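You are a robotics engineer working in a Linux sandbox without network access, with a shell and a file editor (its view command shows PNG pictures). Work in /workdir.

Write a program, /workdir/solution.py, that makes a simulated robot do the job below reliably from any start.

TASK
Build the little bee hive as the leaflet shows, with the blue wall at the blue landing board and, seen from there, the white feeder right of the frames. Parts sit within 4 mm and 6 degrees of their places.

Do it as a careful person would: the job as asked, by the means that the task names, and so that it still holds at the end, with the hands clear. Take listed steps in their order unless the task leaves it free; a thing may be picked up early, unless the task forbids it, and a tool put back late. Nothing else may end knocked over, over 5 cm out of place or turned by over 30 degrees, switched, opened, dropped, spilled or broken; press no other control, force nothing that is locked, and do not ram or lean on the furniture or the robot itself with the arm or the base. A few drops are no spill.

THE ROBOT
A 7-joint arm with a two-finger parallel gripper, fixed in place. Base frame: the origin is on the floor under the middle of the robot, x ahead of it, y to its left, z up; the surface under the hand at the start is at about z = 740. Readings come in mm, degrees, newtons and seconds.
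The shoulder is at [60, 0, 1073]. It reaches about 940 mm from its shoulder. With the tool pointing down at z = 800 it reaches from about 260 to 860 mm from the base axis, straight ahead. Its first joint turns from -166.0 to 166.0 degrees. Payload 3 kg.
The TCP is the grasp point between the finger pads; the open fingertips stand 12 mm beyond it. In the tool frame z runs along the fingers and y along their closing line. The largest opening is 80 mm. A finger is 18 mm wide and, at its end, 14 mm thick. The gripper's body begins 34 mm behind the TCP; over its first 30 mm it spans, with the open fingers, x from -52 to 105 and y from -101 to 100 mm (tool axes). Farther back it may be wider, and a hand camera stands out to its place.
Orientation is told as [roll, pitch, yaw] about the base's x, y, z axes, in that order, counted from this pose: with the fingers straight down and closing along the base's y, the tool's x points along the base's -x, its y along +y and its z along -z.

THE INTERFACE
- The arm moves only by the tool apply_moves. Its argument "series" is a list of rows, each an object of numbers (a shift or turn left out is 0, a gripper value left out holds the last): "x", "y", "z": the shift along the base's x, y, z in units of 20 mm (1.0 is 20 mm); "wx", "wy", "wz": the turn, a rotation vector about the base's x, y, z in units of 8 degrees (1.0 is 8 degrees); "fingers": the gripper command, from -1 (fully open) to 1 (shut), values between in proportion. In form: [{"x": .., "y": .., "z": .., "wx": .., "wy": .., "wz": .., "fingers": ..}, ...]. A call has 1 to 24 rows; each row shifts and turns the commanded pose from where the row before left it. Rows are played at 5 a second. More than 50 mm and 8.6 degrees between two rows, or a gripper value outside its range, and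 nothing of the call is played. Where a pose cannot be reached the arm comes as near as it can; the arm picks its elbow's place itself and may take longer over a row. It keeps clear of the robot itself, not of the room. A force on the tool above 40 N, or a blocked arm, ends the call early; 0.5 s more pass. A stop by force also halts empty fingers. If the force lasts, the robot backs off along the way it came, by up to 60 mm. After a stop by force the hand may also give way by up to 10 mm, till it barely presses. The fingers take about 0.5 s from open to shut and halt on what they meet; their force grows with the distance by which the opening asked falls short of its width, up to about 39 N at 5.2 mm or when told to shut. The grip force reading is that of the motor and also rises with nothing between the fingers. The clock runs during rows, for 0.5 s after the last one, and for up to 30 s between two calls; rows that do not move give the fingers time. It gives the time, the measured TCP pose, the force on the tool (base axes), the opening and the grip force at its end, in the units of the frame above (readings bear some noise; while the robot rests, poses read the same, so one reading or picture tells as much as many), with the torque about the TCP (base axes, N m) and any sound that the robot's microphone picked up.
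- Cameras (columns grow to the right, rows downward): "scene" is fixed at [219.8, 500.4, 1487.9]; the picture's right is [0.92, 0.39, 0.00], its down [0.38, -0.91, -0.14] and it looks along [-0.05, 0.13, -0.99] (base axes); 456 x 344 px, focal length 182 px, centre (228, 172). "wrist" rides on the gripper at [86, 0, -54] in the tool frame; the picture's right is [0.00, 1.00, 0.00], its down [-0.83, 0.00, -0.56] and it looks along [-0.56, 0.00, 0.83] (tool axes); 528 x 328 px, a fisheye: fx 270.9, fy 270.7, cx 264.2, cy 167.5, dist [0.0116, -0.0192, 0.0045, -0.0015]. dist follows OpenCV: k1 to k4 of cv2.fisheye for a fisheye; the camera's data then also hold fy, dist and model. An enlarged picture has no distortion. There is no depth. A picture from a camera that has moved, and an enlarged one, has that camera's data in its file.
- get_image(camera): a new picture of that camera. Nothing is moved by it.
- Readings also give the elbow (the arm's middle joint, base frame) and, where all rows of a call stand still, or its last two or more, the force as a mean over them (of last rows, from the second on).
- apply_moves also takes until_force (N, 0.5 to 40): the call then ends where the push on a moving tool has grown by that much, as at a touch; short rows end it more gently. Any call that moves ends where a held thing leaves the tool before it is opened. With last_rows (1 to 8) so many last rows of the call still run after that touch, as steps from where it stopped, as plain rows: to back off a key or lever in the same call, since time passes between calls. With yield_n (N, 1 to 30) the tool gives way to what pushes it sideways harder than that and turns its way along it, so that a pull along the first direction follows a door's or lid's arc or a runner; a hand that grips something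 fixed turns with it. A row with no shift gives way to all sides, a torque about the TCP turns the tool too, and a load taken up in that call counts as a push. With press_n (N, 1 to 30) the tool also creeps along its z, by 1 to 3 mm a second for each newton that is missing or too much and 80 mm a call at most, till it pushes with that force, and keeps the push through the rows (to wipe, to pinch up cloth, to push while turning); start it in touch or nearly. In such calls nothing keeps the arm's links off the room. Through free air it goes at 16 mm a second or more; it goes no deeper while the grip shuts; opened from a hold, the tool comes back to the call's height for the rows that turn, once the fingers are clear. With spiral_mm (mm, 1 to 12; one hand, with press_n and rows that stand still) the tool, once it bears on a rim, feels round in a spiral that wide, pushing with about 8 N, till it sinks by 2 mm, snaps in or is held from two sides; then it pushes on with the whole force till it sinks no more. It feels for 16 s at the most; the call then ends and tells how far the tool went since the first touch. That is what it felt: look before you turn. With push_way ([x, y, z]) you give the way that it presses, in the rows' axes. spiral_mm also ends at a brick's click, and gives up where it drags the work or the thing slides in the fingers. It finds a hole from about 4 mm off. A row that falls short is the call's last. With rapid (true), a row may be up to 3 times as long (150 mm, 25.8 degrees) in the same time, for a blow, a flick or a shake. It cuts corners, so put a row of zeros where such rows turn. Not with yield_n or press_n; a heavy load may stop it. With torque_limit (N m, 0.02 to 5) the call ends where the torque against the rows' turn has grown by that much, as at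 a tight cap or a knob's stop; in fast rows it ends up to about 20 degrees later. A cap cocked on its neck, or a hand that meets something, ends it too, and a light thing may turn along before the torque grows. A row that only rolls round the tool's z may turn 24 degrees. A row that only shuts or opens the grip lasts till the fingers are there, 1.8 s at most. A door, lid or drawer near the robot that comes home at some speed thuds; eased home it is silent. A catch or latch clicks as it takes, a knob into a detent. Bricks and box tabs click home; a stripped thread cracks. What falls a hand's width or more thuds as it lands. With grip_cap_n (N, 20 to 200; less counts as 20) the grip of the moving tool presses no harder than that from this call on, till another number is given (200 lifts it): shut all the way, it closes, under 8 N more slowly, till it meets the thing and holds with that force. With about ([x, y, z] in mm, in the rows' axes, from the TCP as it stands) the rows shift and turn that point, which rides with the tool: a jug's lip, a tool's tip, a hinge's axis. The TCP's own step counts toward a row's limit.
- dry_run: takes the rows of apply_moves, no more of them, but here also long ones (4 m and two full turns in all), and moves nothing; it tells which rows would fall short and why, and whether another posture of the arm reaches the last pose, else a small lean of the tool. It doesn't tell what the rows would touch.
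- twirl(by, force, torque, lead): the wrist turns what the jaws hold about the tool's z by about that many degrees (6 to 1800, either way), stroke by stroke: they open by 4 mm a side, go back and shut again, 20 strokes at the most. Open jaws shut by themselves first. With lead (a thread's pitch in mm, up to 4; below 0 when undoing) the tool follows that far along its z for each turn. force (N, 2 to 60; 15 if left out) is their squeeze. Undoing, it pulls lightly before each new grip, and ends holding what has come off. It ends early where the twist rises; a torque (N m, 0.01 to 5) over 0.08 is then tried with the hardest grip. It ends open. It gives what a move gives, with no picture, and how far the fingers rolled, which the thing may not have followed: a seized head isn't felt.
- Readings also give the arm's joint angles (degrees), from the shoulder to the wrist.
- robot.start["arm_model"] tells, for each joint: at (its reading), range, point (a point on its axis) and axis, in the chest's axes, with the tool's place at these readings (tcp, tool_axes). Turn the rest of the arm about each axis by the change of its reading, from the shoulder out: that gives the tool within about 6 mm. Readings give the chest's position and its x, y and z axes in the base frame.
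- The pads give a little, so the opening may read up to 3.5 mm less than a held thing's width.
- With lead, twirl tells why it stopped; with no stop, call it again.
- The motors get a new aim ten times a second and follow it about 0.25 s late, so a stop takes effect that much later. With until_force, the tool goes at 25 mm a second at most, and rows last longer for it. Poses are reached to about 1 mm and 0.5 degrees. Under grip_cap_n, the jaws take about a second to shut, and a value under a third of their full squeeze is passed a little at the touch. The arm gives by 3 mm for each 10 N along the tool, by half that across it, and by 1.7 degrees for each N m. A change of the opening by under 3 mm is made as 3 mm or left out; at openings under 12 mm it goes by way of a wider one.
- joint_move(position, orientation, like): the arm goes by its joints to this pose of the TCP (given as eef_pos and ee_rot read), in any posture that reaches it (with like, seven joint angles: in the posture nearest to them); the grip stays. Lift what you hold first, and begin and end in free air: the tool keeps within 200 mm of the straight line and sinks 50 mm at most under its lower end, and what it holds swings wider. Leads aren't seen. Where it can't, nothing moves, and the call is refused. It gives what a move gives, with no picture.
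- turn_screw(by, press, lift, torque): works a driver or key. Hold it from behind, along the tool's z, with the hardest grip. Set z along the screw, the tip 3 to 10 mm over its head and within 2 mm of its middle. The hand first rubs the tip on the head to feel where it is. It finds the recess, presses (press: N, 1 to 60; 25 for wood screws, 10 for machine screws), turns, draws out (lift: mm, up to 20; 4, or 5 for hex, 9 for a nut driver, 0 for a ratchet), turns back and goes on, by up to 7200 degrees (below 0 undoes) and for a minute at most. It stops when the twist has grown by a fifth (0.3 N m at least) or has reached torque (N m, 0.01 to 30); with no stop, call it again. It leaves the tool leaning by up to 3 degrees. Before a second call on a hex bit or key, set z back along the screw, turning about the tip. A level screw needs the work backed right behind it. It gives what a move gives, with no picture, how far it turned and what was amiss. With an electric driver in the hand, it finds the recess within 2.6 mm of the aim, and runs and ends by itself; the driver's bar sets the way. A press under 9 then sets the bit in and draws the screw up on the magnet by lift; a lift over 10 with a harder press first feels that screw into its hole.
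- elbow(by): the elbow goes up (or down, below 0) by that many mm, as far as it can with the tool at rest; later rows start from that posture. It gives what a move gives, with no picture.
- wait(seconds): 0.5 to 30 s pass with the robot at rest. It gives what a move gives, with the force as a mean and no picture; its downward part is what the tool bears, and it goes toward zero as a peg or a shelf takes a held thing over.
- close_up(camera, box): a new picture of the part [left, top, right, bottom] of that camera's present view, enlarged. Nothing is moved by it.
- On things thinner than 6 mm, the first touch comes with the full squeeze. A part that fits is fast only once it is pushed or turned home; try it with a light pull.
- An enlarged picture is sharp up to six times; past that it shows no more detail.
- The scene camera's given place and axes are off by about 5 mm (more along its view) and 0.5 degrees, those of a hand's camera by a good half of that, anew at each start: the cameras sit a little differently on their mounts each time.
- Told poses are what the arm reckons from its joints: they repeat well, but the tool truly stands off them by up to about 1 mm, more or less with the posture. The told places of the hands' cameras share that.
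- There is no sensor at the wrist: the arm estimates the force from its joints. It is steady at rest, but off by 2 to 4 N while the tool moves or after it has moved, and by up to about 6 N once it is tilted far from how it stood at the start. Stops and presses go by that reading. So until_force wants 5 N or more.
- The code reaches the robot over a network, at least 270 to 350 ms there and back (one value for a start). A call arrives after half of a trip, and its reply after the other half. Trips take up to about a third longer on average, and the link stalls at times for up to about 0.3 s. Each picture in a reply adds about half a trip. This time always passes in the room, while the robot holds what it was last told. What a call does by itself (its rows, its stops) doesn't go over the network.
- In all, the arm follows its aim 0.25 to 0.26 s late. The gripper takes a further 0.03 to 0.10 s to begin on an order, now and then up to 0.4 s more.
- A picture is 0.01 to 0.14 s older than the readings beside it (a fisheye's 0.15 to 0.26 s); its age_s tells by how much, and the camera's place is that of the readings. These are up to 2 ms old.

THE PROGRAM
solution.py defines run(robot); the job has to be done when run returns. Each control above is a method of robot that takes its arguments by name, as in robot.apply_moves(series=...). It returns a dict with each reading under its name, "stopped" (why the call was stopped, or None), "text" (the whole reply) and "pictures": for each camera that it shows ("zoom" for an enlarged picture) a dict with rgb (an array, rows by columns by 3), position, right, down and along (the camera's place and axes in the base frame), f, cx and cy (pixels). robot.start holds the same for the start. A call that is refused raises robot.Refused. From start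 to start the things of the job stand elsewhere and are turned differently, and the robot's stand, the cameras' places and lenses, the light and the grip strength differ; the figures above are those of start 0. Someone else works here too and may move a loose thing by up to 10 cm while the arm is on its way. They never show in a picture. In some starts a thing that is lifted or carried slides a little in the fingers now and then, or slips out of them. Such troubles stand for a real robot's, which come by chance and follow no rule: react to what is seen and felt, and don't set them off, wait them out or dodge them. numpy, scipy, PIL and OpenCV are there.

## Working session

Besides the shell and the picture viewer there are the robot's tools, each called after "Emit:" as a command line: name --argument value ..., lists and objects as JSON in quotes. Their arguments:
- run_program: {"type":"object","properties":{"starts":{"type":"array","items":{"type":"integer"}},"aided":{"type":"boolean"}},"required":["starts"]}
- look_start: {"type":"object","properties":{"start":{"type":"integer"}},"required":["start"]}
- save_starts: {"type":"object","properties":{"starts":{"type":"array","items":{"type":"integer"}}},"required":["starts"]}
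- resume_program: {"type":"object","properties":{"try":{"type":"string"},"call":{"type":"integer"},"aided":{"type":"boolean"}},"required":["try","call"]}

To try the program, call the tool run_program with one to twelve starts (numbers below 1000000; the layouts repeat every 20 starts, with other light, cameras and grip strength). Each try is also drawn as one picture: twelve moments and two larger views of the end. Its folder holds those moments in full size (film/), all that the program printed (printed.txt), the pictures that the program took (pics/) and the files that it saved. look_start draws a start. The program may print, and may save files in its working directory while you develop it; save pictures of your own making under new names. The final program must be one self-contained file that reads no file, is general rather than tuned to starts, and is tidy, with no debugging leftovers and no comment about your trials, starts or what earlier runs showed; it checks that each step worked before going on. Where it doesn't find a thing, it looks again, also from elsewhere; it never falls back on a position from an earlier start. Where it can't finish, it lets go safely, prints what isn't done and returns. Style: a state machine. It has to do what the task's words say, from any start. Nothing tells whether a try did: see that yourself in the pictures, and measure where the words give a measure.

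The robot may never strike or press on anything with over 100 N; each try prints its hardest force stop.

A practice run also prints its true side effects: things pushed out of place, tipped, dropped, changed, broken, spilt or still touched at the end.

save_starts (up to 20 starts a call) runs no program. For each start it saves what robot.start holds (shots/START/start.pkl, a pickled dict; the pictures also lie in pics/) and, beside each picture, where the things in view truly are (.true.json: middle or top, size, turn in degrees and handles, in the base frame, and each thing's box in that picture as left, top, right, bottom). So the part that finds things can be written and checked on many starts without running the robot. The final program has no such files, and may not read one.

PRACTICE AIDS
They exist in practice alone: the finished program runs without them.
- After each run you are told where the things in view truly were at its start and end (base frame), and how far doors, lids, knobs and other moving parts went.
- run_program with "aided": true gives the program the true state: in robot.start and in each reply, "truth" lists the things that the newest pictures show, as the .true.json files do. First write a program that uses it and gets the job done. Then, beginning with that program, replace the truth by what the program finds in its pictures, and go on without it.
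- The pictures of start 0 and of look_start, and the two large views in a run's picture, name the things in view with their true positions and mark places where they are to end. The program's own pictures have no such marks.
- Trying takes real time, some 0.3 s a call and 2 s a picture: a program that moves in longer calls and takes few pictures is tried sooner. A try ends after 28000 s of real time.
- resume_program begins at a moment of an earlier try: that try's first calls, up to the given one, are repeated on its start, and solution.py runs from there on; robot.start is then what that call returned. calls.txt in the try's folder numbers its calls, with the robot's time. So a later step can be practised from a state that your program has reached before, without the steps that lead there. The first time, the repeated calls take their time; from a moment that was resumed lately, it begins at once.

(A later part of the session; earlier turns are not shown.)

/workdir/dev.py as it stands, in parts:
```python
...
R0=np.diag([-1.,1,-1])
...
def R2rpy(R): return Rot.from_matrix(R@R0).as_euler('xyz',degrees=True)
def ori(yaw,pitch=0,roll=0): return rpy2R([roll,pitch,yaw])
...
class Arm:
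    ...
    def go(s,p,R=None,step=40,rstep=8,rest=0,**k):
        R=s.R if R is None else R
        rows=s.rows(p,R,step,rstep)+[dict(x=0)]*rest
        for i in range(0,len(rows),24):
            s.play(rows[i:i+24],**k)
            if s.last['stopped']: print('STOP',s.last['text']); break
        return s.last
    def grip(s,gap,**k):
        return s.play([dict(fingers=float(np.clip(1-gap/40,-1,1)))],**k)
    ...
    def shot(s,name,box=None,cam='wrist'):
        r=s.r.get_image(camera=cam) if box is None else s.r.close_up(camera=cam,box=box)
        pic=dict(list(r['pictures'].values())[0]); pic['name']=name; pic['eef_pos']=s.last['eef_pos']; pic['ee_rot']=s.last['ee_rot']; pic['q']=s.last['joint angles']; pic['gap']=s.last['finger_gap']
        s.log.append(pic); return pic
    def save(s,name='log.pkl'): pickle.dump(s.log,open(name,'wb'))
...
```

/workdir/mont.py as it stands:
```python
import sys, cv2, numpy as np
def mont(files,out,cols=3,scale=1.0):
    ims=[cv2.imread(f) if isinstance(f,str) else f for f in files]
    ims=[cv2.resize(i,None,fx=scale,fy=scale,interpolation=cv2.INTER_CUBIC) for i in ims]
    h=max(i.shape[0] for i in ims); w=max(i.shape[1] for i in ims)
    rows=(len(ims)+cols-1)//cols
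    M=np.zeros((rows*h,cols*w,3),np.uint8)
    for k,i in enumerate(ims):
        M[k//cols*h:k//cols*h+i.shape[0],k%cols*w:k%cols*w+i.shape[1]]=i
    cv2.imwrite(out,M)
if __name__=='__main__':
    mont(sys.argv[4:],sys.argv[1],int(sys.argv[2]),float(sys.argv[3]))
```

```bash
cd /workdir; ls runs; cat runs/004_start1/printed.txt; ls runs/004_start1 runs/004_start1/pics | head -40
```

```text
002_start1
003_start0
004_start1
0.8681163787841797 t: 1.3
eef_pos: [548.5, -36.2, 1101.8]
ee_rot: [0.1, 0.0, 0.0]
ft_force: [-0.8, 0.2, -0.4]
torque: [0.02, -0.01, 0.03]
finger_gap: 80.0
finger_force: 0.1
joint angles: [2.0, -11.2, -5.9, 126.6, -1.1, 64.6, -3.3]
elbow: [79.0, -8.1, 1398.9]
joints allow a turn about the tool's z of: [120.0, -210.0]
chest position: [0.1, 0.0, 1073.1]
chest axes: [[1.0, 0.0, 0.0001], [0.0, 1.0, 0.0001], [-0.0001, -0.0001, 1.0]] dict_keys(['stopped', 'text', 't', 'eef_pos', 'ee_rot', 'ft_force', 'torque', 'finger_gap', 'finger_force', 'joint angles', 'elbow', "joints allow a turn about the tool's z of", 'chest position', 'chest axes', 'truth', 'pictures']) dict_keys([])
t: 2.5
eef_pos: [548.6, -35.9, 1101.6]
ee_rot: [0.0, 0.0, 0.0]
ft_force: [-0.6, -0.5, 0.1]
mean force: [-0.75, -0.47, 0.1]
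torque: [0.1, -0.01, 0.04]
finger_gap: 80.0
finger_force: 0.0
joint angles: [2.0, -11.2, -5.8, 126.6, -1.3, 64.6, -3.2]
elbow: [79.0, -8.1, 1398.9]
joints allow a turn about the tool's z of: [120.0, -210.0]
chest position: [0.2, 0.0, 1073.1]
chest axes: [[1.0, 0.0, 0.0], [0.0, 1.0, 0.0], [0.0, 0.0, 1.0]]
t: 3.5
eef_pos: [550.2, -35.7, 1101.6]
ee_rot: [0.0, 0.0, 0.0]
ft_force: [-0.6, -0.2, -0.5]
torque: [0.0, 0.03, 0.09]
finger_gap: 80.0
finger_force: 0.2
joint angles: [2.0, -10.9, -5.8, 126.3, -1.2, 64.7, -3.2]
elbow: [81.0, -7.9, 1399.1]
joints allow a turn about the tool's z of: [120.0, -210.0]
chest position: [0.2, 0.0, 1073.1]
chest axes: [[1.0, 0.0, 0.0], [0.0, 1.0, 0.0], [0.0, 0.0, 1.0]]
taken dict_keys(['stopped', 'text', 'taken', 'truth', 'pictures'])
5.10 times; it has an f, cx and cy of its own dict_keys(['stopped', 'text', '5.10 times; it has an f, cx and cy of its own', 'truth', 'pictures']) {'position': array([ 463.7,  -35.9, 1156.6]), 'right': array([0.0012, 1.    , 0.0013]), 'down': array([ 0.8267, -0.0018,  0.5627]), 'along': array([ 5.627e-01,  4.000e-04, -8.267e-01]), 'f': 1382.0, 'cx': 340.2, 'cy': 358.3, 'age_s': 0.205, 'rgb': (528, 528, 3)}
0.45 times; it has an f, cx and cy of its own dict_keys(['stopped', 'text', '0.45 times; it has an f, cx and cy of its own', 'truth', 'pictures']) {'position': array([ 463.7,  -35.9, 1156.6]), 'right': array([0.0012, 1.    , 0.0013]), 'down': array([ 0.8267, -0.0018,  0.5627]), 'along': array([ 5.627e-01,  4.000e-04, -8.267e-01]), 'f': 123.1, 'cx': 263.8, 'cy': 263.8, 'age_s': 0.207, 'rgb': (528, 528, 3)}
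1.91 times; it has an f, cx and cy of its own dict_keys(['stopped', 'text', '1.91 times; it has an f, cx and cy of its own', 'truth', 'pictures']) {'position': array([ 463.7,  -35.9, 1156.6]), 'right': array([0.0012, 1.    , 0.0013]), 'down': array([ 0.8268, -0.0018,  0.5626]), 'along': array([ 5.626e-01,  4.000e-04, -8.268e-01]), 'f': 516.6, 'cx': 633.1, 'cy': -5.2, 'age_s': 0.212, 'rgb': (528, 528, 3)}
{'stopped': None, 'text': 'would fall short: row 1 (row 1: the arm is stretched; short by 323.0 mm and 0.0 degrees; no clear posture reaches the last pose from here)', 'would fall short': 'row 1 (row 1: the arm is stretched; short by 323.0 mm and 0.0 degrees; no clear posture reaches the last pose from here)', 'truth': [{'name': 'hive floor board', 'centre': [415.0, -302.0, 752.0], 'size': [236.0, 198.0, 24.0], 'yaw': -88.0, 'tilt': 0, 'foot_top_z': [740.0, 764.0]}, {'name': 'corner post', 'centre': [593.0, -210.0, 807.0], 'size': [26.0, 26.0, 123.0], 'yaw': -90.0, 'tilt': 0, 'foot_top_z': [746.0, 869.0]}, {'name': 'corner post', 'centre': [593.0, -270.0, 807.0], 'size': [26.0, 26.0, 123.0], 'yaw': 0.0, 'tilt': 0, 'foot_top_z': [746.0, 869.0]}, {'name': 'corner post', 'centre': [593.0, -330.0, 807.0], 'size': [26.0, 26.0, 123.0], 'yaw': -90.0, 'tilt': 0, 'foot_top_z': [746.0, 869.0]}, {'name': 'corner post', 'centre': [593.0, -390.0, 807.0], 'size': [26.0, 26.0, 123.0], 'yaw': 0.0, 'tilt': 0, 'foot_top_z': [746.0, 869.0]}, {'name': 'end wall', 'centre': [284.0, -20.0, 798.0], 'size': [119.0, 9.0, 105.0], 'yaw': -90.0, 'tilt': 0, 'foot_top_z': [746.0, 851.0]}, {'name': 'end wall', 'centre': [330.0, -20.0, 798.0], 'size': [119.0, 9.0, 105.0], 'yaw': -90.0, 'tilt': 0, 'foot_top_z': [746.0, 851.0]}, {'name': 'notched wall', 'centre': [376.0, -20.0, 798.0], 'size': [187.0, 9.0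, 105.0], 'yaw': -90.0, 'tilt': 0, 'foot_top_z': [746.0, 851.0]}, {'name': 'entrance wall', 'centre': [422.0, -20.0, 798.0], 'size': [187.0, 9.0, 105.0], 'yaw': -90.0, 'tilt': 0, 'foot_top_z': [746.0, 851.0]}, {'name': 'comb frame', 'centre': [553.0, 84.0, 796.0], 'size': [20.0, 152.0, 92.0], 'yaw': -90.0, 'tilt': 0, 'foot_top_z': [750.0, 841.0]}, {'name': 'comb frame', 'centre': [553.0, 37.0, 796.0], 'size': [20.0, 152.0, 92.0], 'yaw': -90.0, 'tilt': 0, 'foot_top_z': [750.0, 841.0]}, {'name': 'comb frame', 'centre': [553.0, -10.0, 796.0], 'size': [20.0, 152.0, 92.0], 'yaw': -90.0, 'tilt': 0, 'foot_top_z': [750.0, 841.0]}, {'name': 'comb frame', 'centre': [553.0, -57.0, 796.0], 'size': [20.0, 152.0, 92.0], 'yaw': -90.0, 'tilt': 0, 'foot_top_z': [750.0, 841.0]}, {'name': 'syrup feeder', 'centre': [553.0, -104.0, 798.0], 'size': [26.0, 152.0, 88.0], 'yaw': -90.0, 'tilt': 0, 'foot_top_z': [754.0, 841.0]}, {'name': 'entrance block', 'centre': [268.0, -378.0, 752.0], 'size': [56.0, 23.0, 24.0], 'yaw': -131.0, 'tilt': 0, 'foot_top_z': [740.0, 764.0]}, {'name': 'crown board', 'centre': [368.0, -623.0, 751.0], 'size': [226.0, 158.0, 22.0], 'yaw': -87.0, 'tilt': 0, 'foot_top_z': [740.0, 762.0]}], 'pictures': {}}
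{'stopped': None, 'text': 'every row is in reach', 'every row is in reach': '', 'truth': [{'name': 'hive floor board', 'centre': [415.0, -302.0, 752.0], 'size': [236.0, 198.0, 24.0], 'yaw': -88.0, 'tilt': 0, 'foot_top_z': [740.0, 764.0]}, {'name': 'corner post', 'centre': [593.0, -210.0, 807.0], 'size': [26.0, 26.0, 123.0], 'yaw': -90.0, 'tilt': 0, 'foot_top_z': [746.0, 869.0]}, {'name': 'corner post', 'centre': [593.0, -270.0, 807.0], 'size': [26.0, 26.0, 123.0], 'yaw': 0.0, 'tilt': 0, 'foot_top_z': [746.0, 869.0]}, {'name': 'corner post', 'centre': [593.0, -330.0, 807.0], 'size': [26.0, 26.0, 123.0], 'yaw': -90.0, 'tilt': 0, 'foot_top_z': [746.0, 869.0]}, {'name': 'corner post', 'centre': [593.0, -390.0, 807.0], 'size': [26.0, 26.0, 123.0], 'yaw': 0.0, 'tilt': 0, 'foot_top_z': [746.0, 869.0]}, {'name': 'end wall', 'centre': [284.0, -20.0, 798.0], 'size': [119.0, 9.0, 105.0], 'yaw': -90.0, 'tilt': 0, 'foot_top_z': [746.0, 851.0]}, {'name': 'end wall', 'centre': [330.0, -20.0, 798.0], 'size': [119.0, 9.0, 105.0], 'yaw': -90.0, 'tilt': 0, 'foot_top_z': [746.0, 851.0]}, {'name': 'notched wall', 'centre': [376.0, -20.0, 798.0], 'size': [187.0, 9.0, 105.0], 'yaw': -90.0, 'tilt': 0, 'foot_top_z': [746.0, 851.0]}, {'name': 'entrance wall', 'centre': [422.0, -20.0, 798.0], 'size': [187.0, 9.0, 105.0], 'yaw': -90.0, 'tilt': 0, 'foot_top_z': [746.0, 851.0]}, {'name': 'comb frame', 'centre': [553.0, 84.0, 796.0], 'size': [20.0, 152.0, 92.0], 'yaw': -90.0, 'tilt': 0, 'foot_top_z': [750.0, 841.0]}, {'name': 'comb frame', 'centre': [553.0, 37.0, 796.0], 'size': [20.0, 152.0, 92.0], 'yaw': -90.0, 'tilt': 0, 'foot_top_z': [750.0, 841.0]}, {'name': 'comb frame', 'centre': [553.0, -10.0, 796.0], 'size': [20.0, 152.0, 92.0], 'yaw': -90.0, 'tilt': 0, 'foot_top_z': [750.0, 841.0]}, {'name':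 'comb frame', 'centre': [553.0, -57.0, 796.0], 'size': [20.0, 152.0, 92.0], 'yaw': -90.0, 'tilt': 0, 'foot_top_z': [750.0, 841.0]}, {'name': 'syrup feeder', 'centre': [553.0, -104.0, 798.0], 'size': [26.0, 152.0, 88.0], 'yaw': -90.0, 'tilt': 0, 'foot_top_z': [754.0, 841.0]}, {'name': 'entrance block', 'centre': [268.0, -378.0, 752.0], 'size': [56.0, 23.0, 24.0], 'yaw': -131.0, 'tilt': 0, 'foot_top_z': [740.0, 764.0]}, {'name': 'crown board', 'centre': [368.0, -623.0, 751.0], 'size': [226.0, 158.0, 22.0], 'yaw': -87.0, 'tilt': 0, 'foot_top_z': [740.0, 762.0]}], 'pictures': {}}
floor_top [ 0.88  0.2  -0.33] [-0.2, 34.2, -0.1] [-12.4, 14.0, -19.5, 110.7, -13.1, 85.6, -28.1] [-1.1, 0.4, -0.2]
floor_obl [ 0.5   0.44 -0.04] [-0.4, -0.1, -89.8] [-15.0, -17.0, -14.7, 150.7, -6.3, 46.2, 65.0] [-0.2, 0.0, 0.9]
post1_top [ 0.07  0.4  -0.28] [-0.3, 30.0, -0.5] [-10.1, 33.6, -9.4, 82.5, -4.4, 92.7, -18.0] [0.3, -0.7, 0.6]
post2_top [-0.13  0.2  -0.38] [0.0, 30.2, 0.1] [-14.1, 38.2, -10.8, 75.3, -5.4, 94.8, -23.5] [-0.3, 0.0, -0.1]
post3_top [-0.33 -0.7  -0.38] [0.0, 29.6, 0.0] [-18.5, 43.7, -11.9, 66.3, -5.8, 96.8, -28.5] [-0.6, -0.7, -1.8]
post4_top [-0.83 -0.3  -0.68] [0.0, 30.2, 0.1] [-23.6, 53.7, -12.8, 49.4, -6.1, 103.1, -33.7] [-0.7, -0.2, -1.1]
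post_side [-0.66 -0.3   0.01] [-0.1, -15.0, 0.3] [-24.2, -3.1, -13.6, 143.0, 17.3, 29.2, -52.3] [-1.0, 1.5, 0.4]
walls_top [ 0.22 -0.3  -0.13] [0.4, 34.2, 0.5] [-13.4, -10.7, 10.5, 138.4, 0.0, 86.4, -4.0] [-0.4, -0.5, -0.7]
walls_side [-0.58  0.    0.48] [-0.1, -10.1, 179.8] [-4.8, -0.4, 2.5, 126.2, -0.2, 64.4, -181.9] [-0.6, 0.2, 0.9]
frames_top [ 0.37 -0.1   0.27] [0.2, 34.4, 0.5] [4.5, 23.0, -6.3, 94.5, 1.2, 97.0, -2.7] [-1.3, 0.6, 0.6]
frames_side [-0.24 -0.4   0.16] [-0.1, 0.1, -0.1] [4.4, -23.3, -5.9, 151.0, -3.1, 52.4, 1.1] [-1.5, 0.6, 0.5]
frames_side2 [ 0.3   0.06 -0.74] [0.0, 0.3, 90.1] [6.0, 0.8, -28.1, 125.9, 0.2, 53.3, -112.2] [-0.6, 0.4, -0.5]
block_top [-1.34 -0.12 -0.54] [-0.2, 33.9, -41.1] [-17.6, 30.6, -40.5, 117.8, 9.4, 71.5, -24.3] [-1.1, -1.0, 0.8]
block_s1 [-0.14 -0.44  0.4 ] [0.5, 0.2, -41.0] [-2.3, 1.8, -59.5, 154.8, 4.7, 24.7, -25.1] [-2.2, -1.4, 0.8]
block_s2 [-0.64 -0.16  0.6 ] [0.0, 0.1, -130.9] [-24.8, 3.4, -32.3, 152.2, 4.5, 25.0, 69.7] [0.0, -0.1, 0.2]
block_s3 [-0.26 -0.44  0.2 ] [-0.1, -0.1, 48.8] [38.7, -20.8, -108.6, 146.6, -38.6, 32.5, -86.0] [0.1, -0.8, -0.4]
block_s4 [0.04 0.54 0.4 ] [0.1, 0.1, 138.9] [37.0, -42.1, -101.9, 141.0, -61.5, 48.3, -157.1] [-1.0, -0.4, 0.8]
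crown_top [ 0.05  0.4  -0.93] [0.1, 34.4, 0.6] [108.6, -59.6, -140.9, 51.4, -56.5, 104.0, -42.1] [0.2, -0.3, -0.7]
crown_side [ 0.3   0.87 -0.8 ] [0.0, -10.2, -60.0] [69.6, -31.6, -133.4, 118.9, -39.2, 33.8, 21.8] [-1.5, 0.1, -0.7]
roof_top [-1.1415e+02  3.3550e+01  7.0000e-02] [-1.7, 14.8, -52.1] [116.1, -61.6, -145.4, 27.3, -31.1, 110.0, 3.0] [-2.0, 0.0, -0.2]
roof_side [ 0.28  0.   -0.52] [0.0, -10.1, 0.2] [69.1, -47.2, -114.8, 91.2, -37.9, 63.4, -40.2] [-1.3, 0.7, -0.6]
roof_end [ 0.1   0.07 -0.4 ] [0.1, -9.7, -89.9] [97.1, -22.9, -127.4, 112.4, -33.6, 52.3, 77.1] [-0.4, -0.6, 0.4]
runs/004_start1:
calls.txt
film
film.png
log.pkl
pics
printed.txt
solution.py

runs/004_start1/pics:
000_scene.json
000_scene.png
000_wrist.json
000_wrist.png
004_wrist.json
004_wrist.png
005_zoom.json
005_zoom.png
006_zoom.json
006_zoom.png
007_zoom.json
007_zoom.png
015_wrist.json
015_wrist.png
016_zoom.json
016_zoom.png
021_wrist.json
021_wrist.png
022_zoom.json
022_zoom.png
027_wrist.json
027_wrist.png
028_zoom.json
028_zoom.png
033_zoom.json
033_zoom.png
037_zoom.json
037_zoom.png
042_zoom.json
042_zoom.png
```

```bash
cd /workdir; cat > show.py <<'E'
import sys,pickle,cv2,numpy as np
from mont import mont
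L=pickle.load(open(sys.argv[1],'rb'))
idx=eval(sys.argv[2]); cols=int(sys.argv[3]); sc=float(sys.argv[4])
ims=[]
for i in idx:
    if i>=len(L): break
    im=np.ascontiguousarray(L[i]['rgb'][:,:,::-1]); cv2.putText(im,f"{i} {L[i]['name']}",(4,14),0,0.5,(0,255,255),1); ims.append(im)
mont(ims,sys.argv[5] if len(sys.argv)>5 else 'pics/m.png',cols,sc)
E
python3 show.py runs/004_start1/log.pkl "range(0,12)" 4 1 pics/m.png; python3 show.py runs/004_start1/log.pkl "range(12,24)" 4 1 pics/m2.png; python3 show.py runs/004_start1/log.pkl "range(24,37)" 4 1 pics/m3.png
```

```text
(no output)
```

View /workdir/pics/m.png

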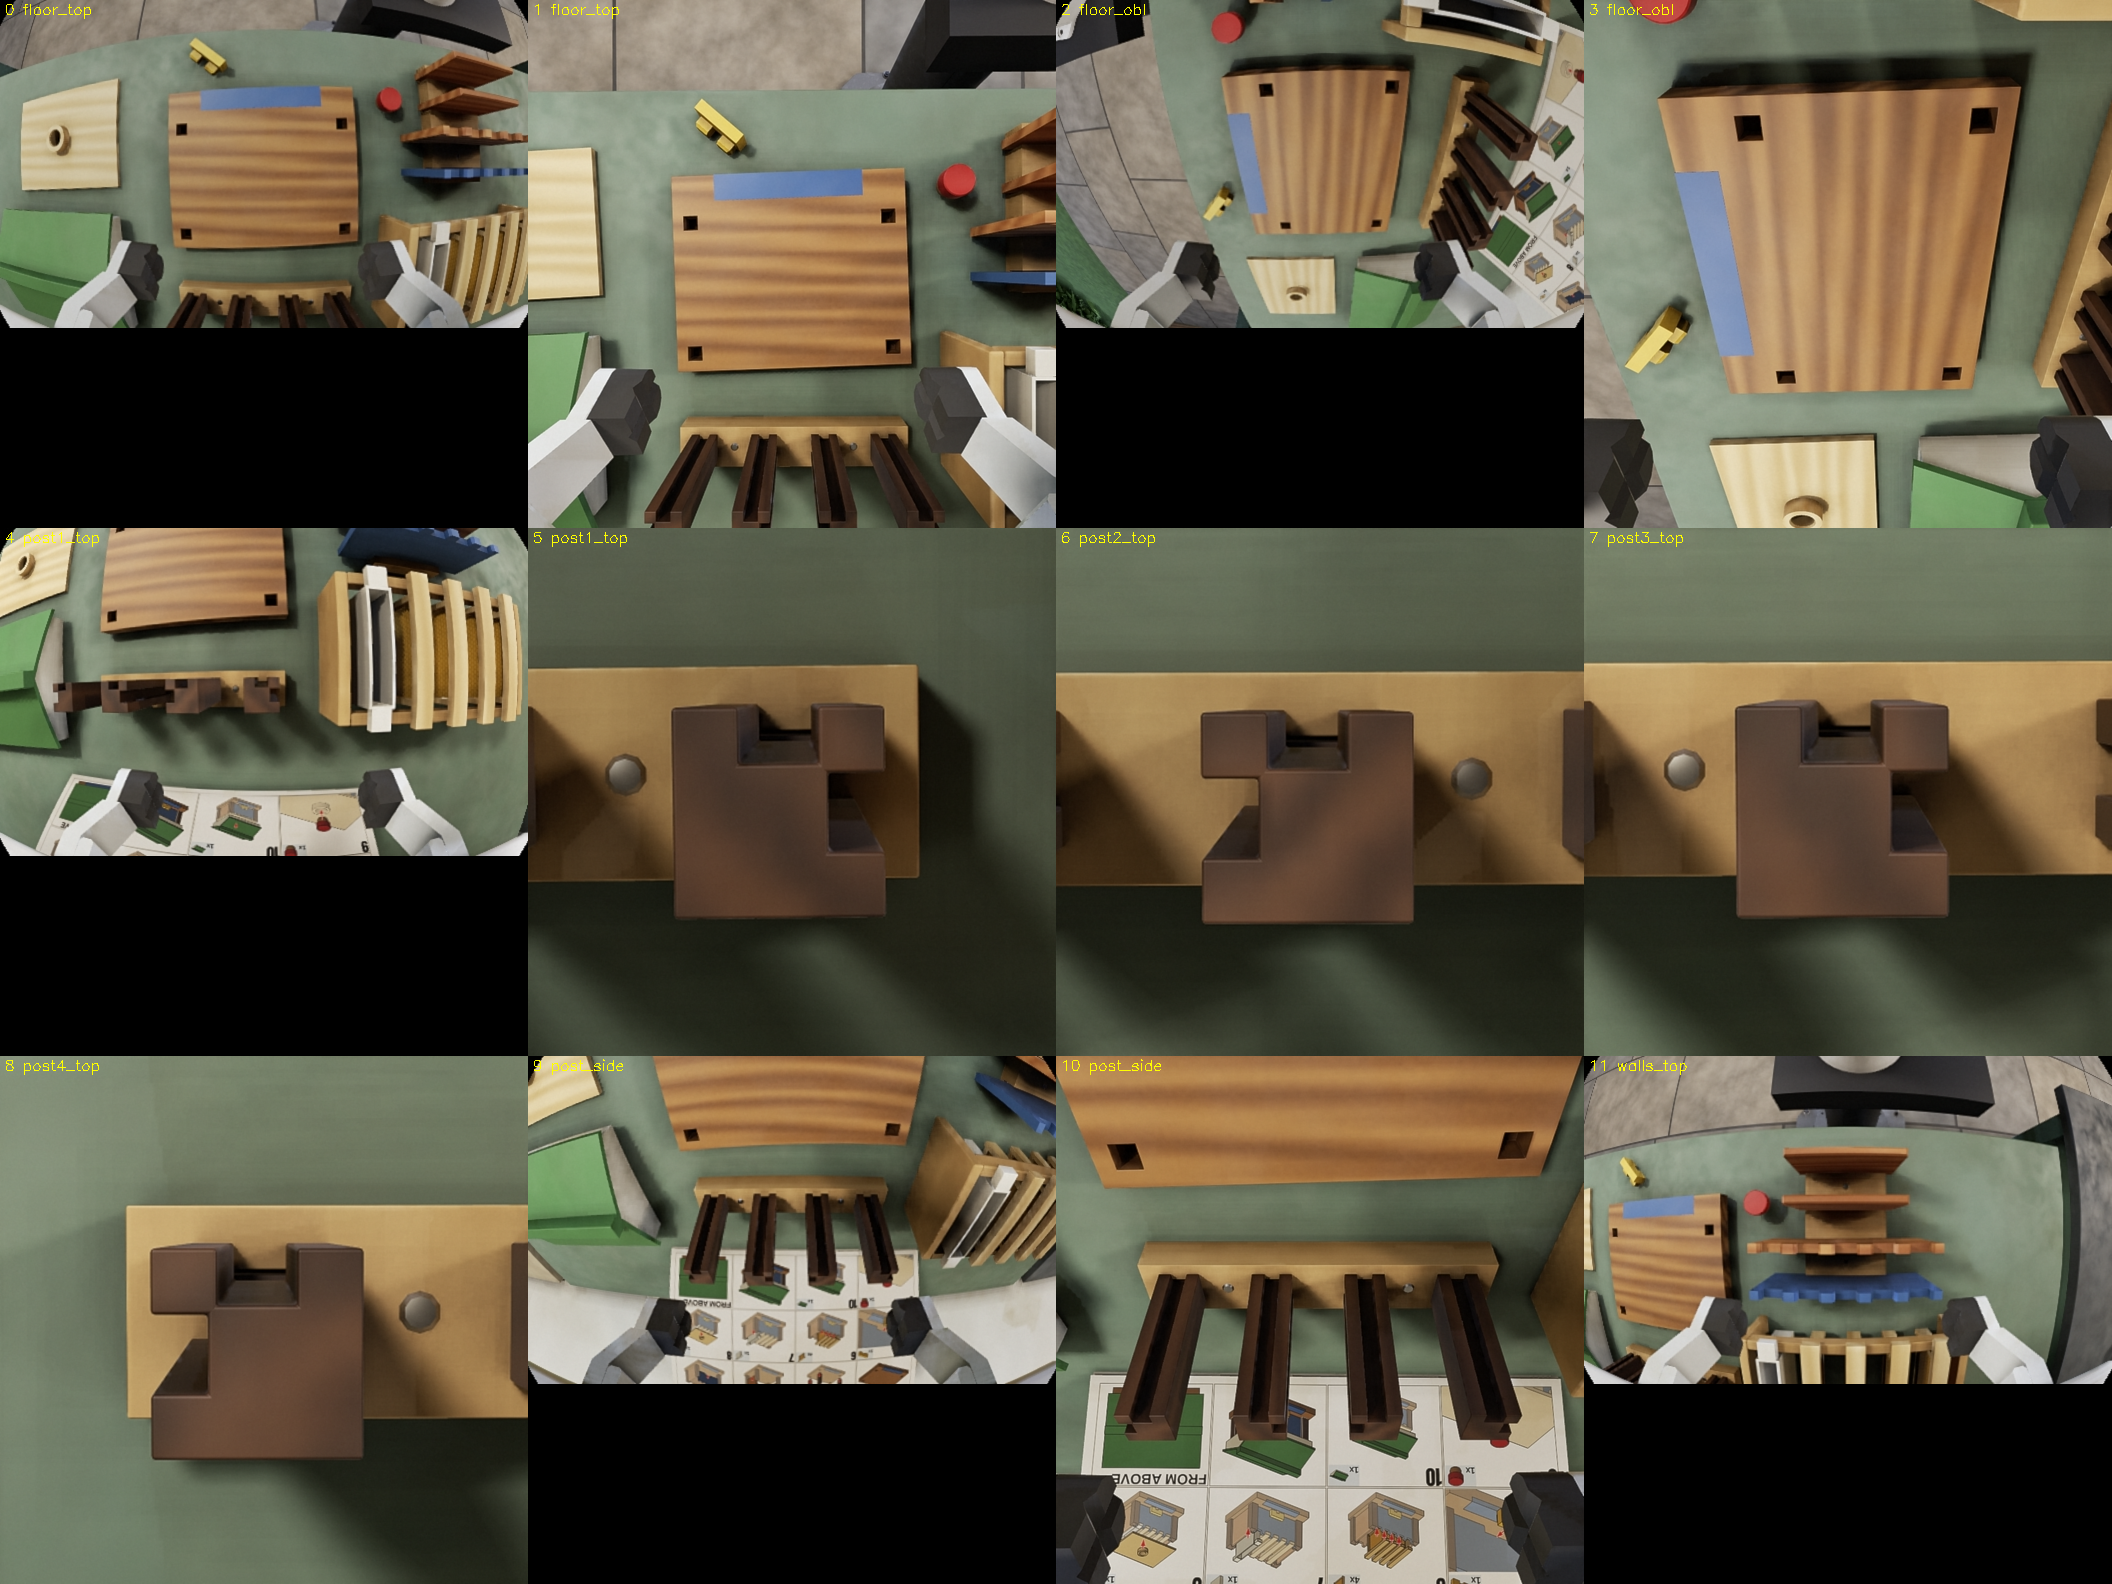

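View /workdir/pics/m2.png

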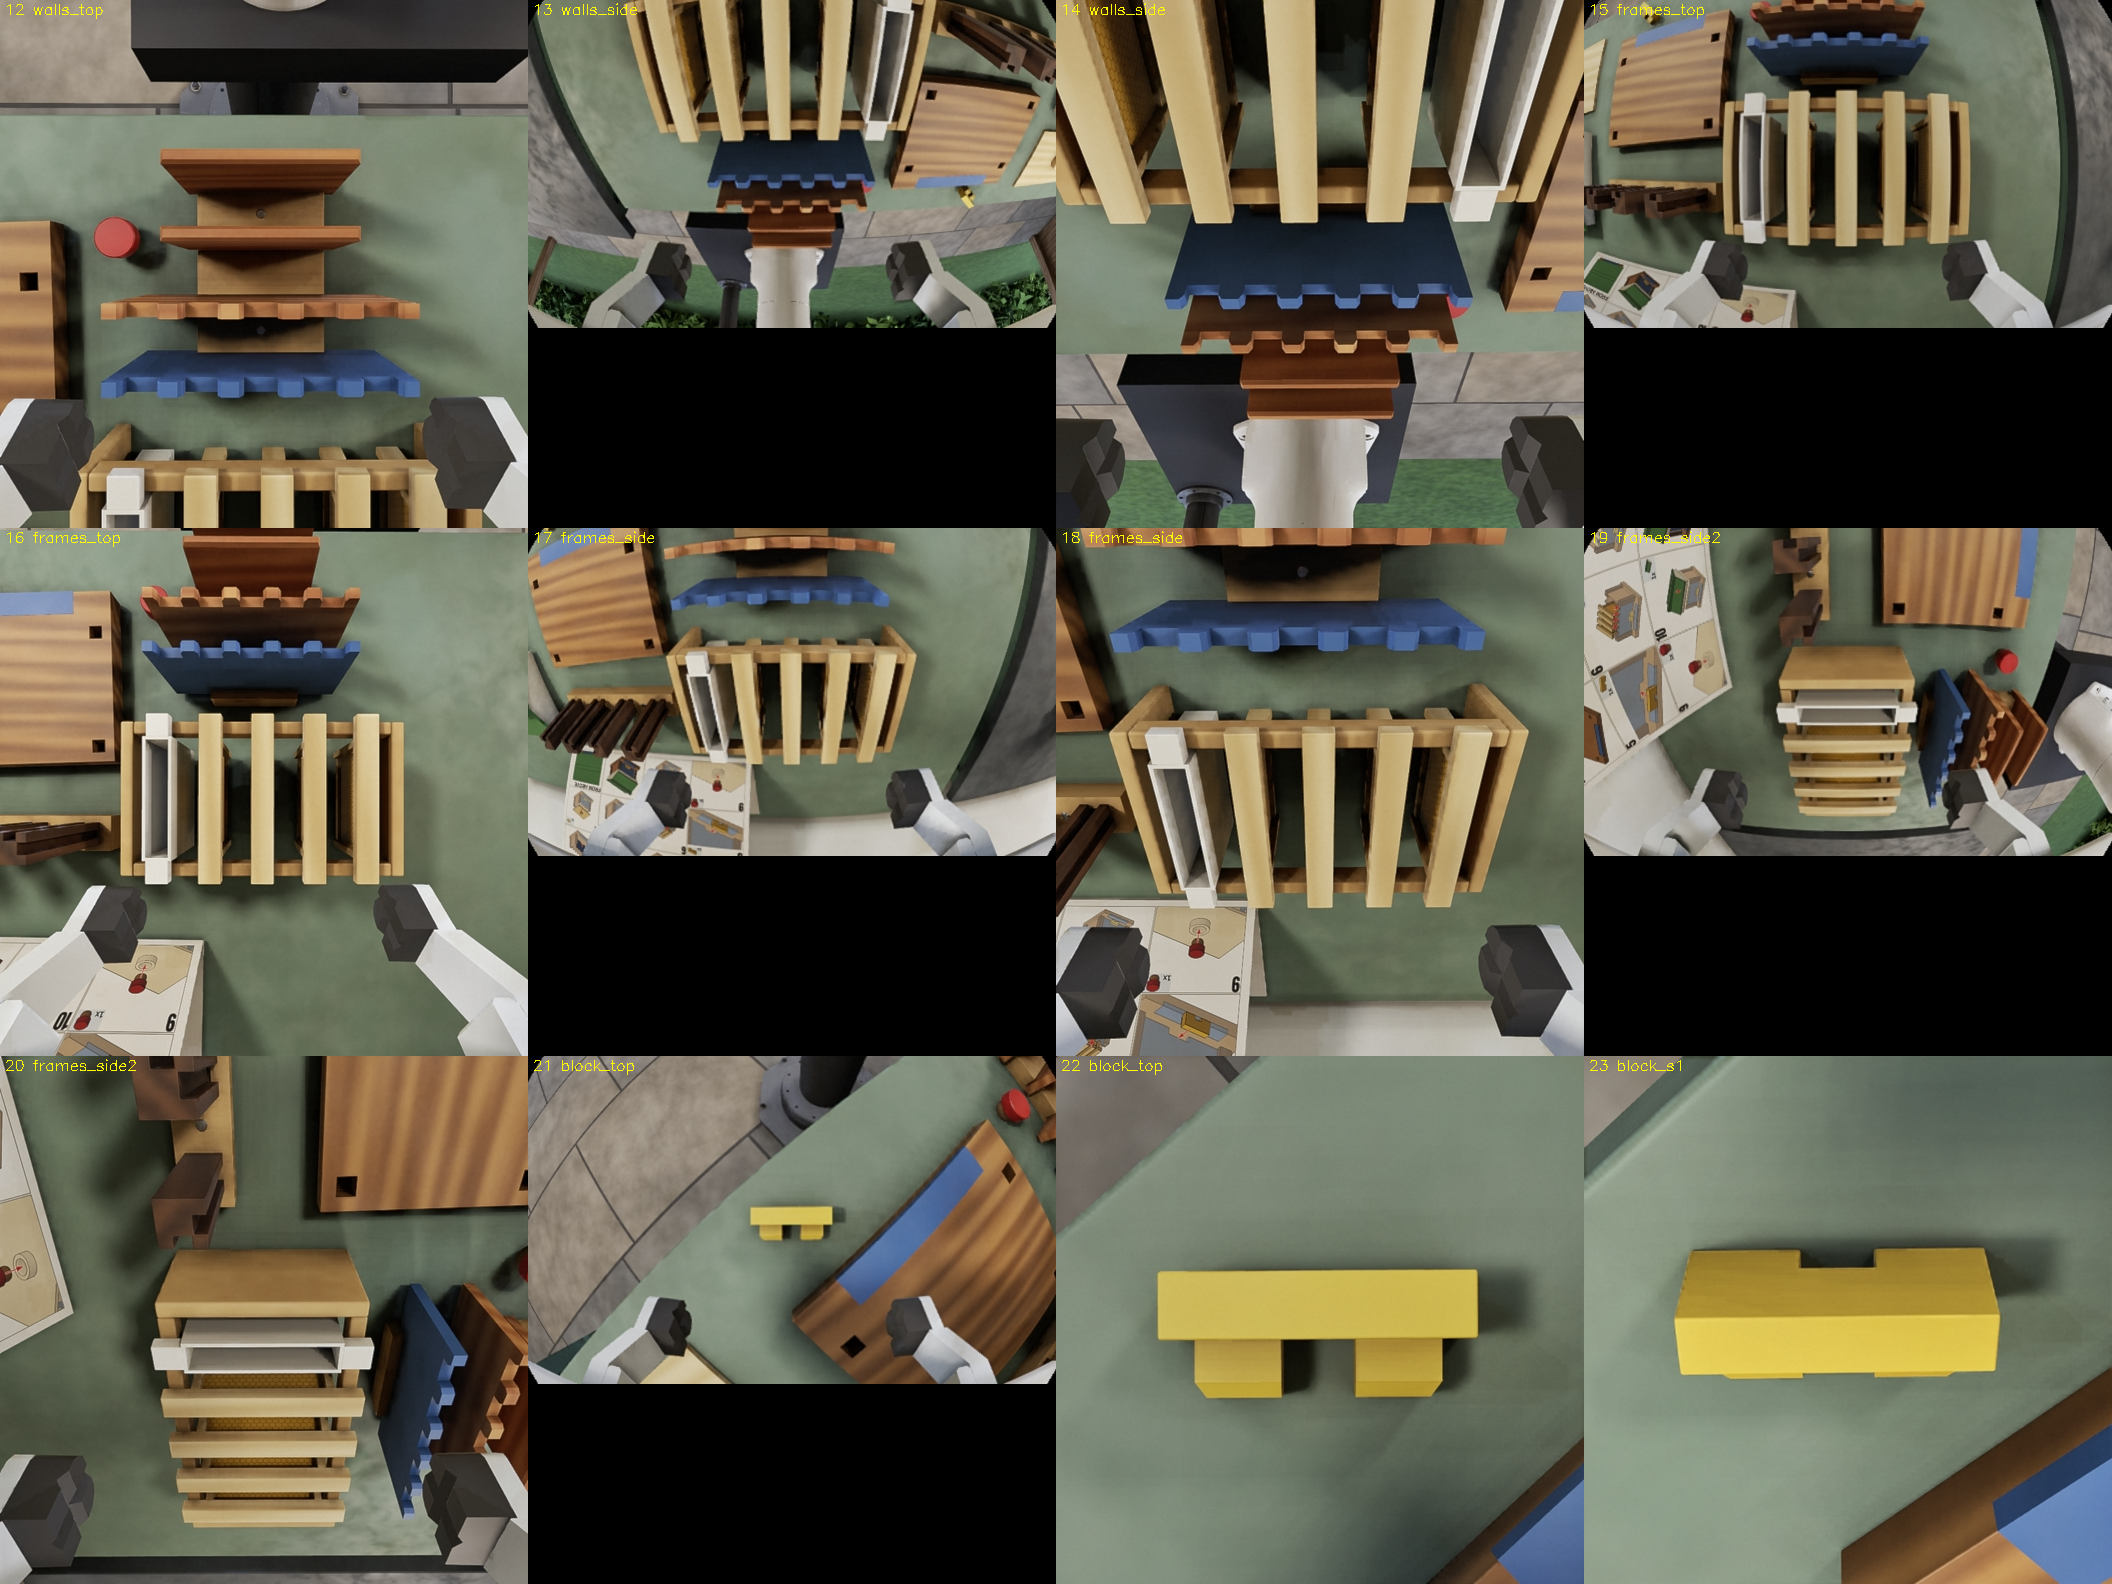

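View /workdir/pics/m3.png

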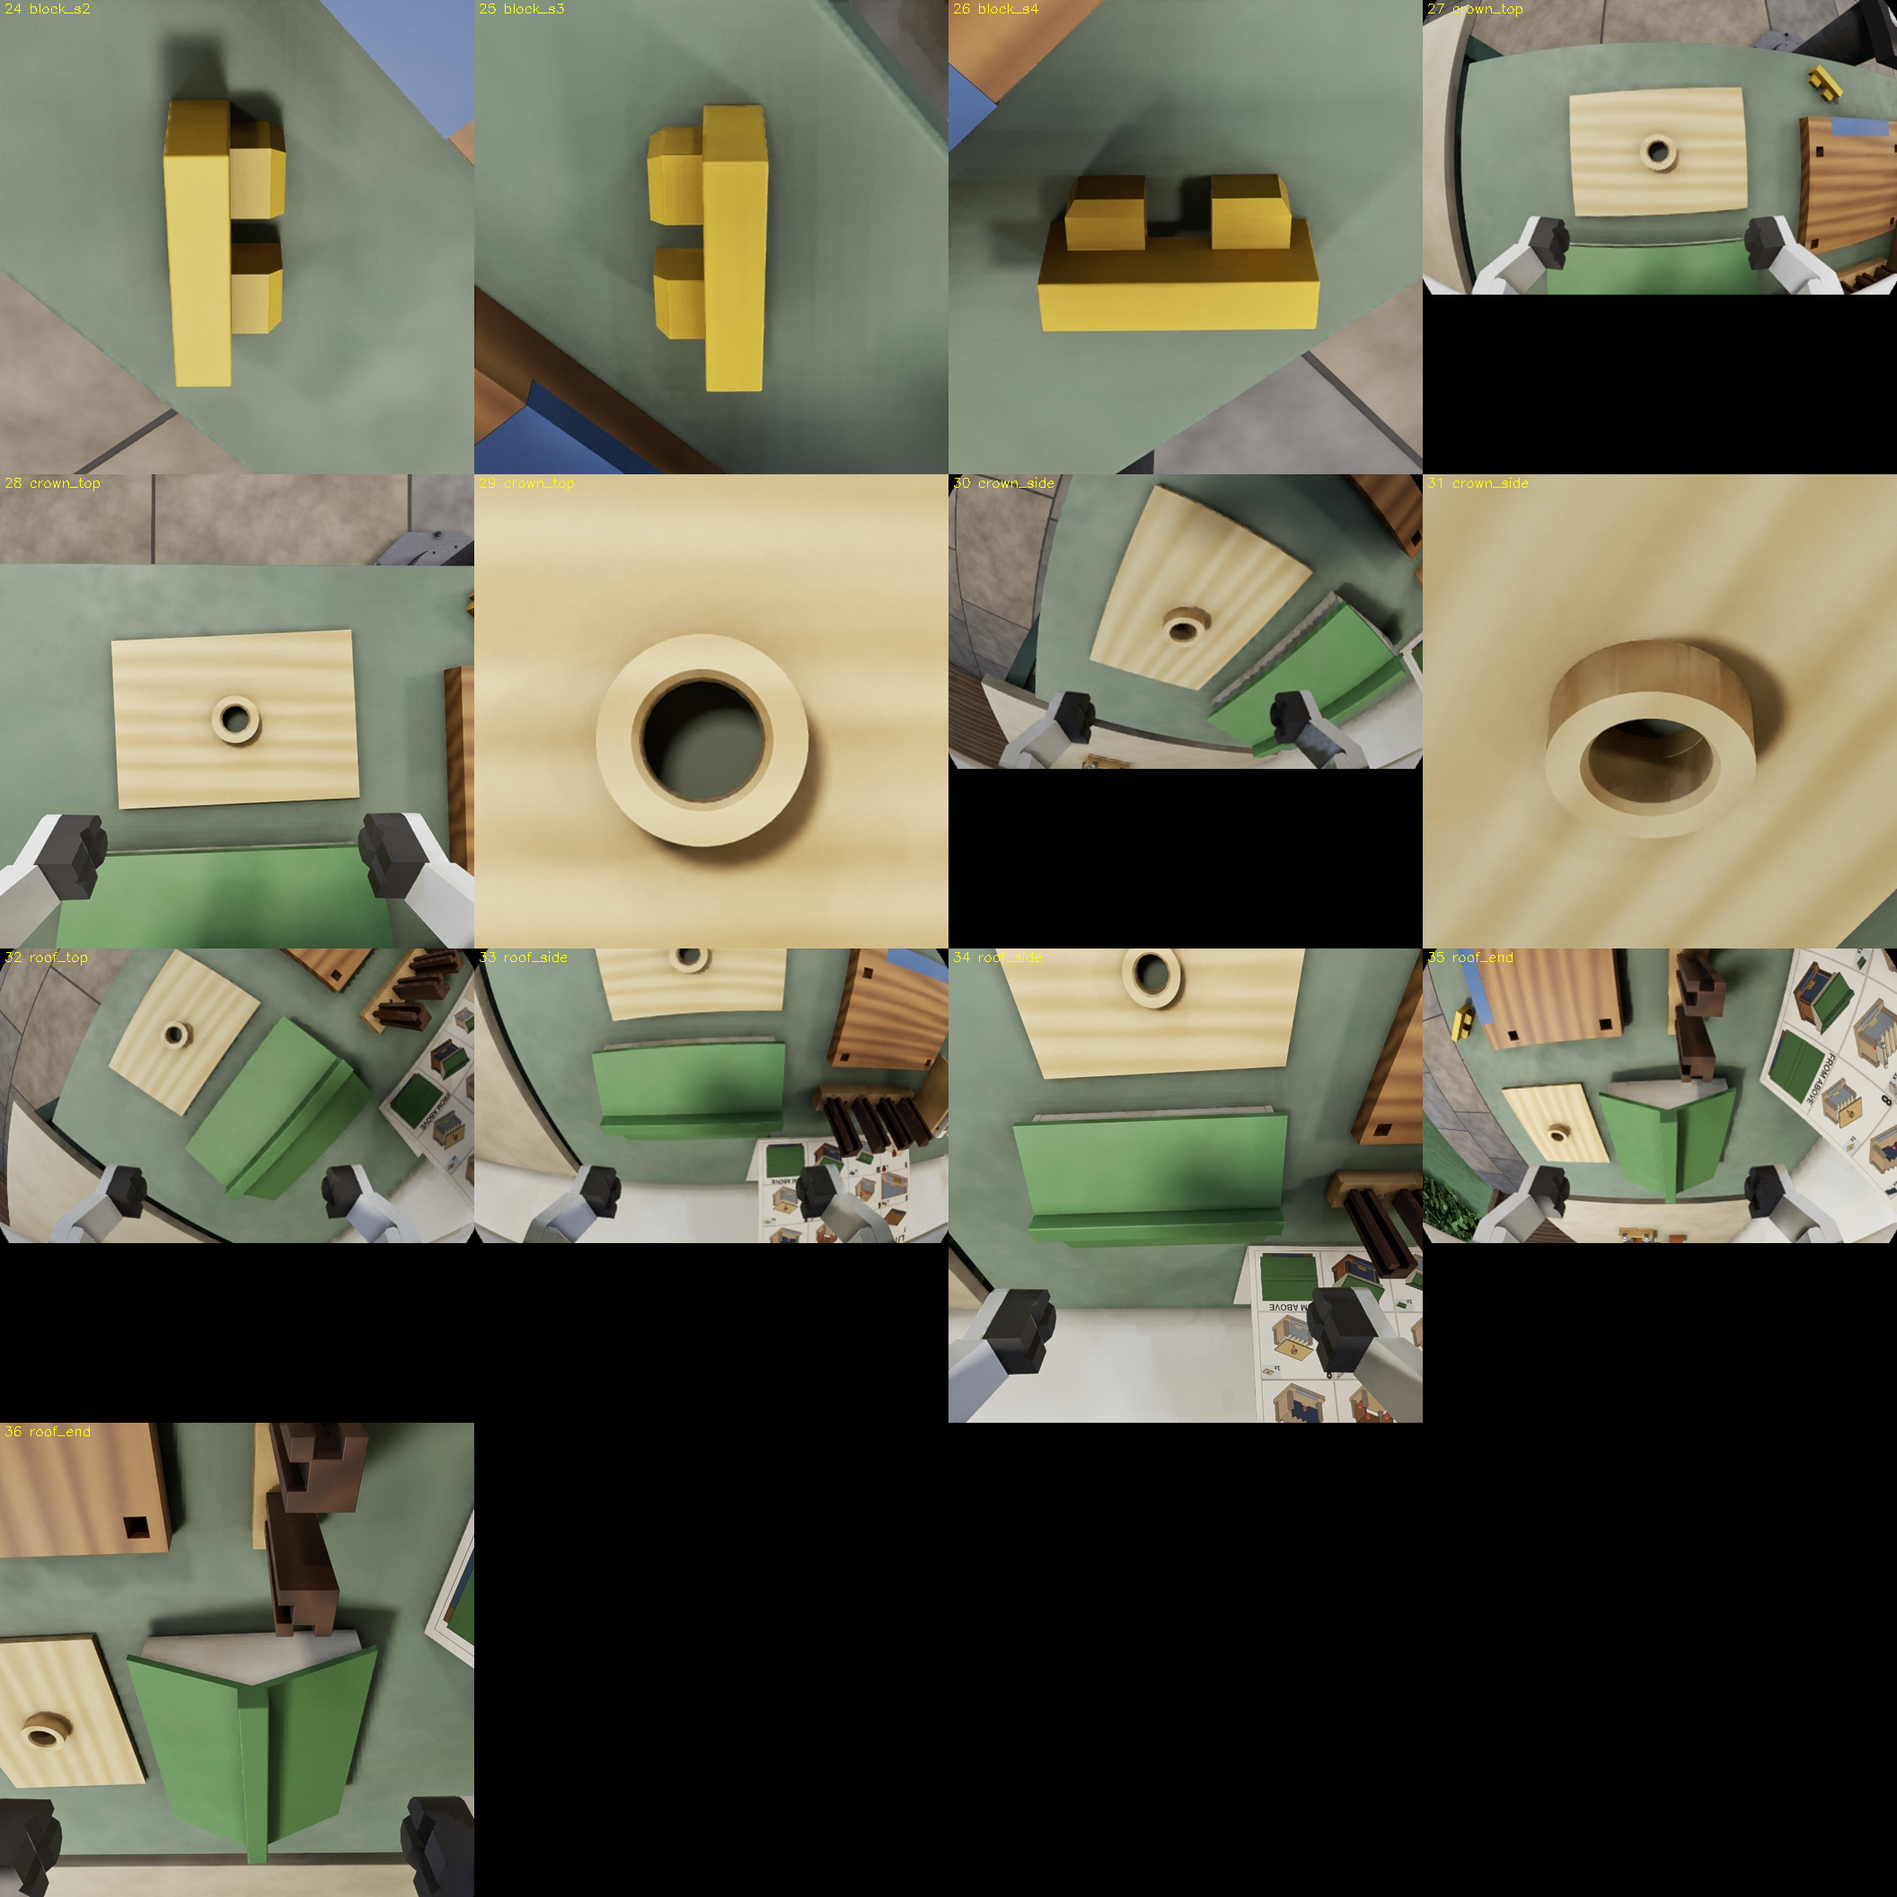

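```bash
cd /workdir; cat > kin.py <<'E'
import numpy as np
from scipy.spatial.transform import Rotation as Rot
class Kin:
    def __init__(s,start):
        m=start['arm_model']; c=np.array(start['chest position'],float)
        s.q0=np.array(m['at']); s.lim=np.array(m['range']); s.pt=np.array(m['point'])+c
        s.ax=np.array(m['axis']); s.ax/=np.linalg.norm(s.ax,axis=1)[:,None]
        s.tcp=np.array(m['tcp'])+c; s.R=Rot.from_matrix(np.array(m['tool_axes']).T).as_matrix()
    def fk(s,q):
        R=np.eye(3); t=np.zeros(3); P=[];A=[]
        for i in range(7):
            p=R@s.pt[i]+t; a=R@s.ax[i]; P.append(p); A.append(a)
            T=Rot.from_rotvec(a*np.radians(q[i]-s.q0[i])).as_matrix()
            R=T@R; t=T@(t-p)+p
        return R@s.tcp+t,R@s.R,np.array(P),np.array(A)
    def ik(s,p,R,q,w3=0.3):
        q=np.array(q,float)
        for it in range(100):
            pp,RR,P,A=s.fk(q)
            e=np.r_[(p-pp)/300,Rot.from_matrix(R@RR.T).as_rotvec()]
            J=np.r_[np.cross(A,pp-P).T/300,A.T]
            Ji=J.T@np.linalg.inv(J@J.T+1e-4*np.eye(6))
            n=np.zeros(7); n[2]=-np.radians(q[2])*w3
            dq=Ji@e+(np.eye(7)-Ji@J)@n
            dq*=min(1,0.3/max(abs(dq).max(),1e-9))
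            q=np.clip(q+np.degrees(dq),s.lim[:,0],s.lim[:,1])
            if abs(dq).max()<1e-4: break
        return q,np.linalg.norm(e)*300
    def seed(s,p,yaw):
        az=np.degrees(np.arctan2(p[1],p[0]-60))
        return [az,0,0,125,0,55,(az-yaw+45+180)%360-180-45]
E
cat > e2.py <<'E'
def run(robot):
    a=Arm(robot); k=Kin(robot.start)
    def jm(p,R,yaw):
        q,e=k.ik(np.array(p,float),R,k.seed(p,yaw))
        t=a.last['t']
        try:
            a.last=robot.joint_move(position=list(map(float,p)),orientation=list(map(float,R2rpy(R))),like=list(map(float,q)))
        except robot.Refused as ex:
            print('refused',ex,np.round(q),e); return False
        print('jm',np.round(q),round(e,1),a.last['joint angles'],np.round(a.p-p,1),a.last['ee_rot'],round(a.last['t']-t,1),a.last['stopped']); return True
    sc=robot.start['pictures']['scene']
    def sshot(name,P,k_):
        d=np.array(P)-sc['position']; z=d@sc['along']; u=sc['cx']+sc['f']*d@sc['right']/z; v=sc['cy']+sc['f']*d@sc['down']/z
        a.shot(name,[max(0,u-228/k_),max(0,v-172/k_),min(456,u+228/k_),min(344,v+172/k_)],'scene')
    a.shot('fingers',[60,200,468,328]); a.shot('fl',[90,225,190,325]); a.shot('fr',[338,225,438,325])
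    # hand seen from its side and its front
    for name,R,p in [('side',Rot.from_euler('zx',[0,90],degrees=True).as_matrix()@R0@Rot.from_euler('z',0,degrees=True).as_matrix(),[220,620,1080]),
                   ('front',Rot.from_euler('x',90,degrees=True).as_matrix()@ori(90),[220,620,1080]),
                   ('back',Rot.from_euler('x',90,degrees=True).as_matrix()@ori(-90),[220,620,1080]),
                   ('side2',Rot.from_euler('x',90,degrees=True).as_matrix()@ori(180),[220,620,1080])]:
        q,e=k.ik(np.array(p,float),R,[75,-20,0,140,0,140,{'side':75,'front':-15,'back':115,'side2':-105}[name]])
        try:
            a.last=robot.joint_move(position=p,orientation=list(map(float,R2rpy(R))),like=list(map(float,q)))
        except robot.Refused as ex:
            print('refused',ex,q,e); continue
        print(a.last['text'])
        sshot(name,a.p-R[:,2]*90,2.2); sshot(name,a.p-R[:,2]*30,4)
    jm([-150,480,1050],ori(90),90)
    jm([-260,480,1050],ori(90),90)
    a.grip(0); print(a.last['text'])
    for th in [0,20,30,40,50,60,70,-20,-30,-40,-50,-60]:
        yaw=90 if th>=0 else -90
        y=520
        R=ori(yaw,-th)
        if not jm([-260,y,900],R,yaw): continue
        z0=740+max(14, 52*np.sin(np.radians(th))-34*np.cos(np.radians(th)),105*np.sin(np.radians(-th))-34*np.cos(np.radians(th)))+25
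        a.go([-260,y,z0],R,until_force=10)
        r=a.go([-260,y,725],R,step=3,until_force=5)
        r2=robot.wait(seconds=0.5)
        print('TILT',th,r['eef_pos'],r['ee_rot'],r['ft_force'],r['torque'],r2['eef_pos'],r2['ft_force'],r2['torque'])
        a.go([-260,y,900])
    a.save()
E
cat dev.py kin.py e2.py > solution.py
```

```text
(no output)
```

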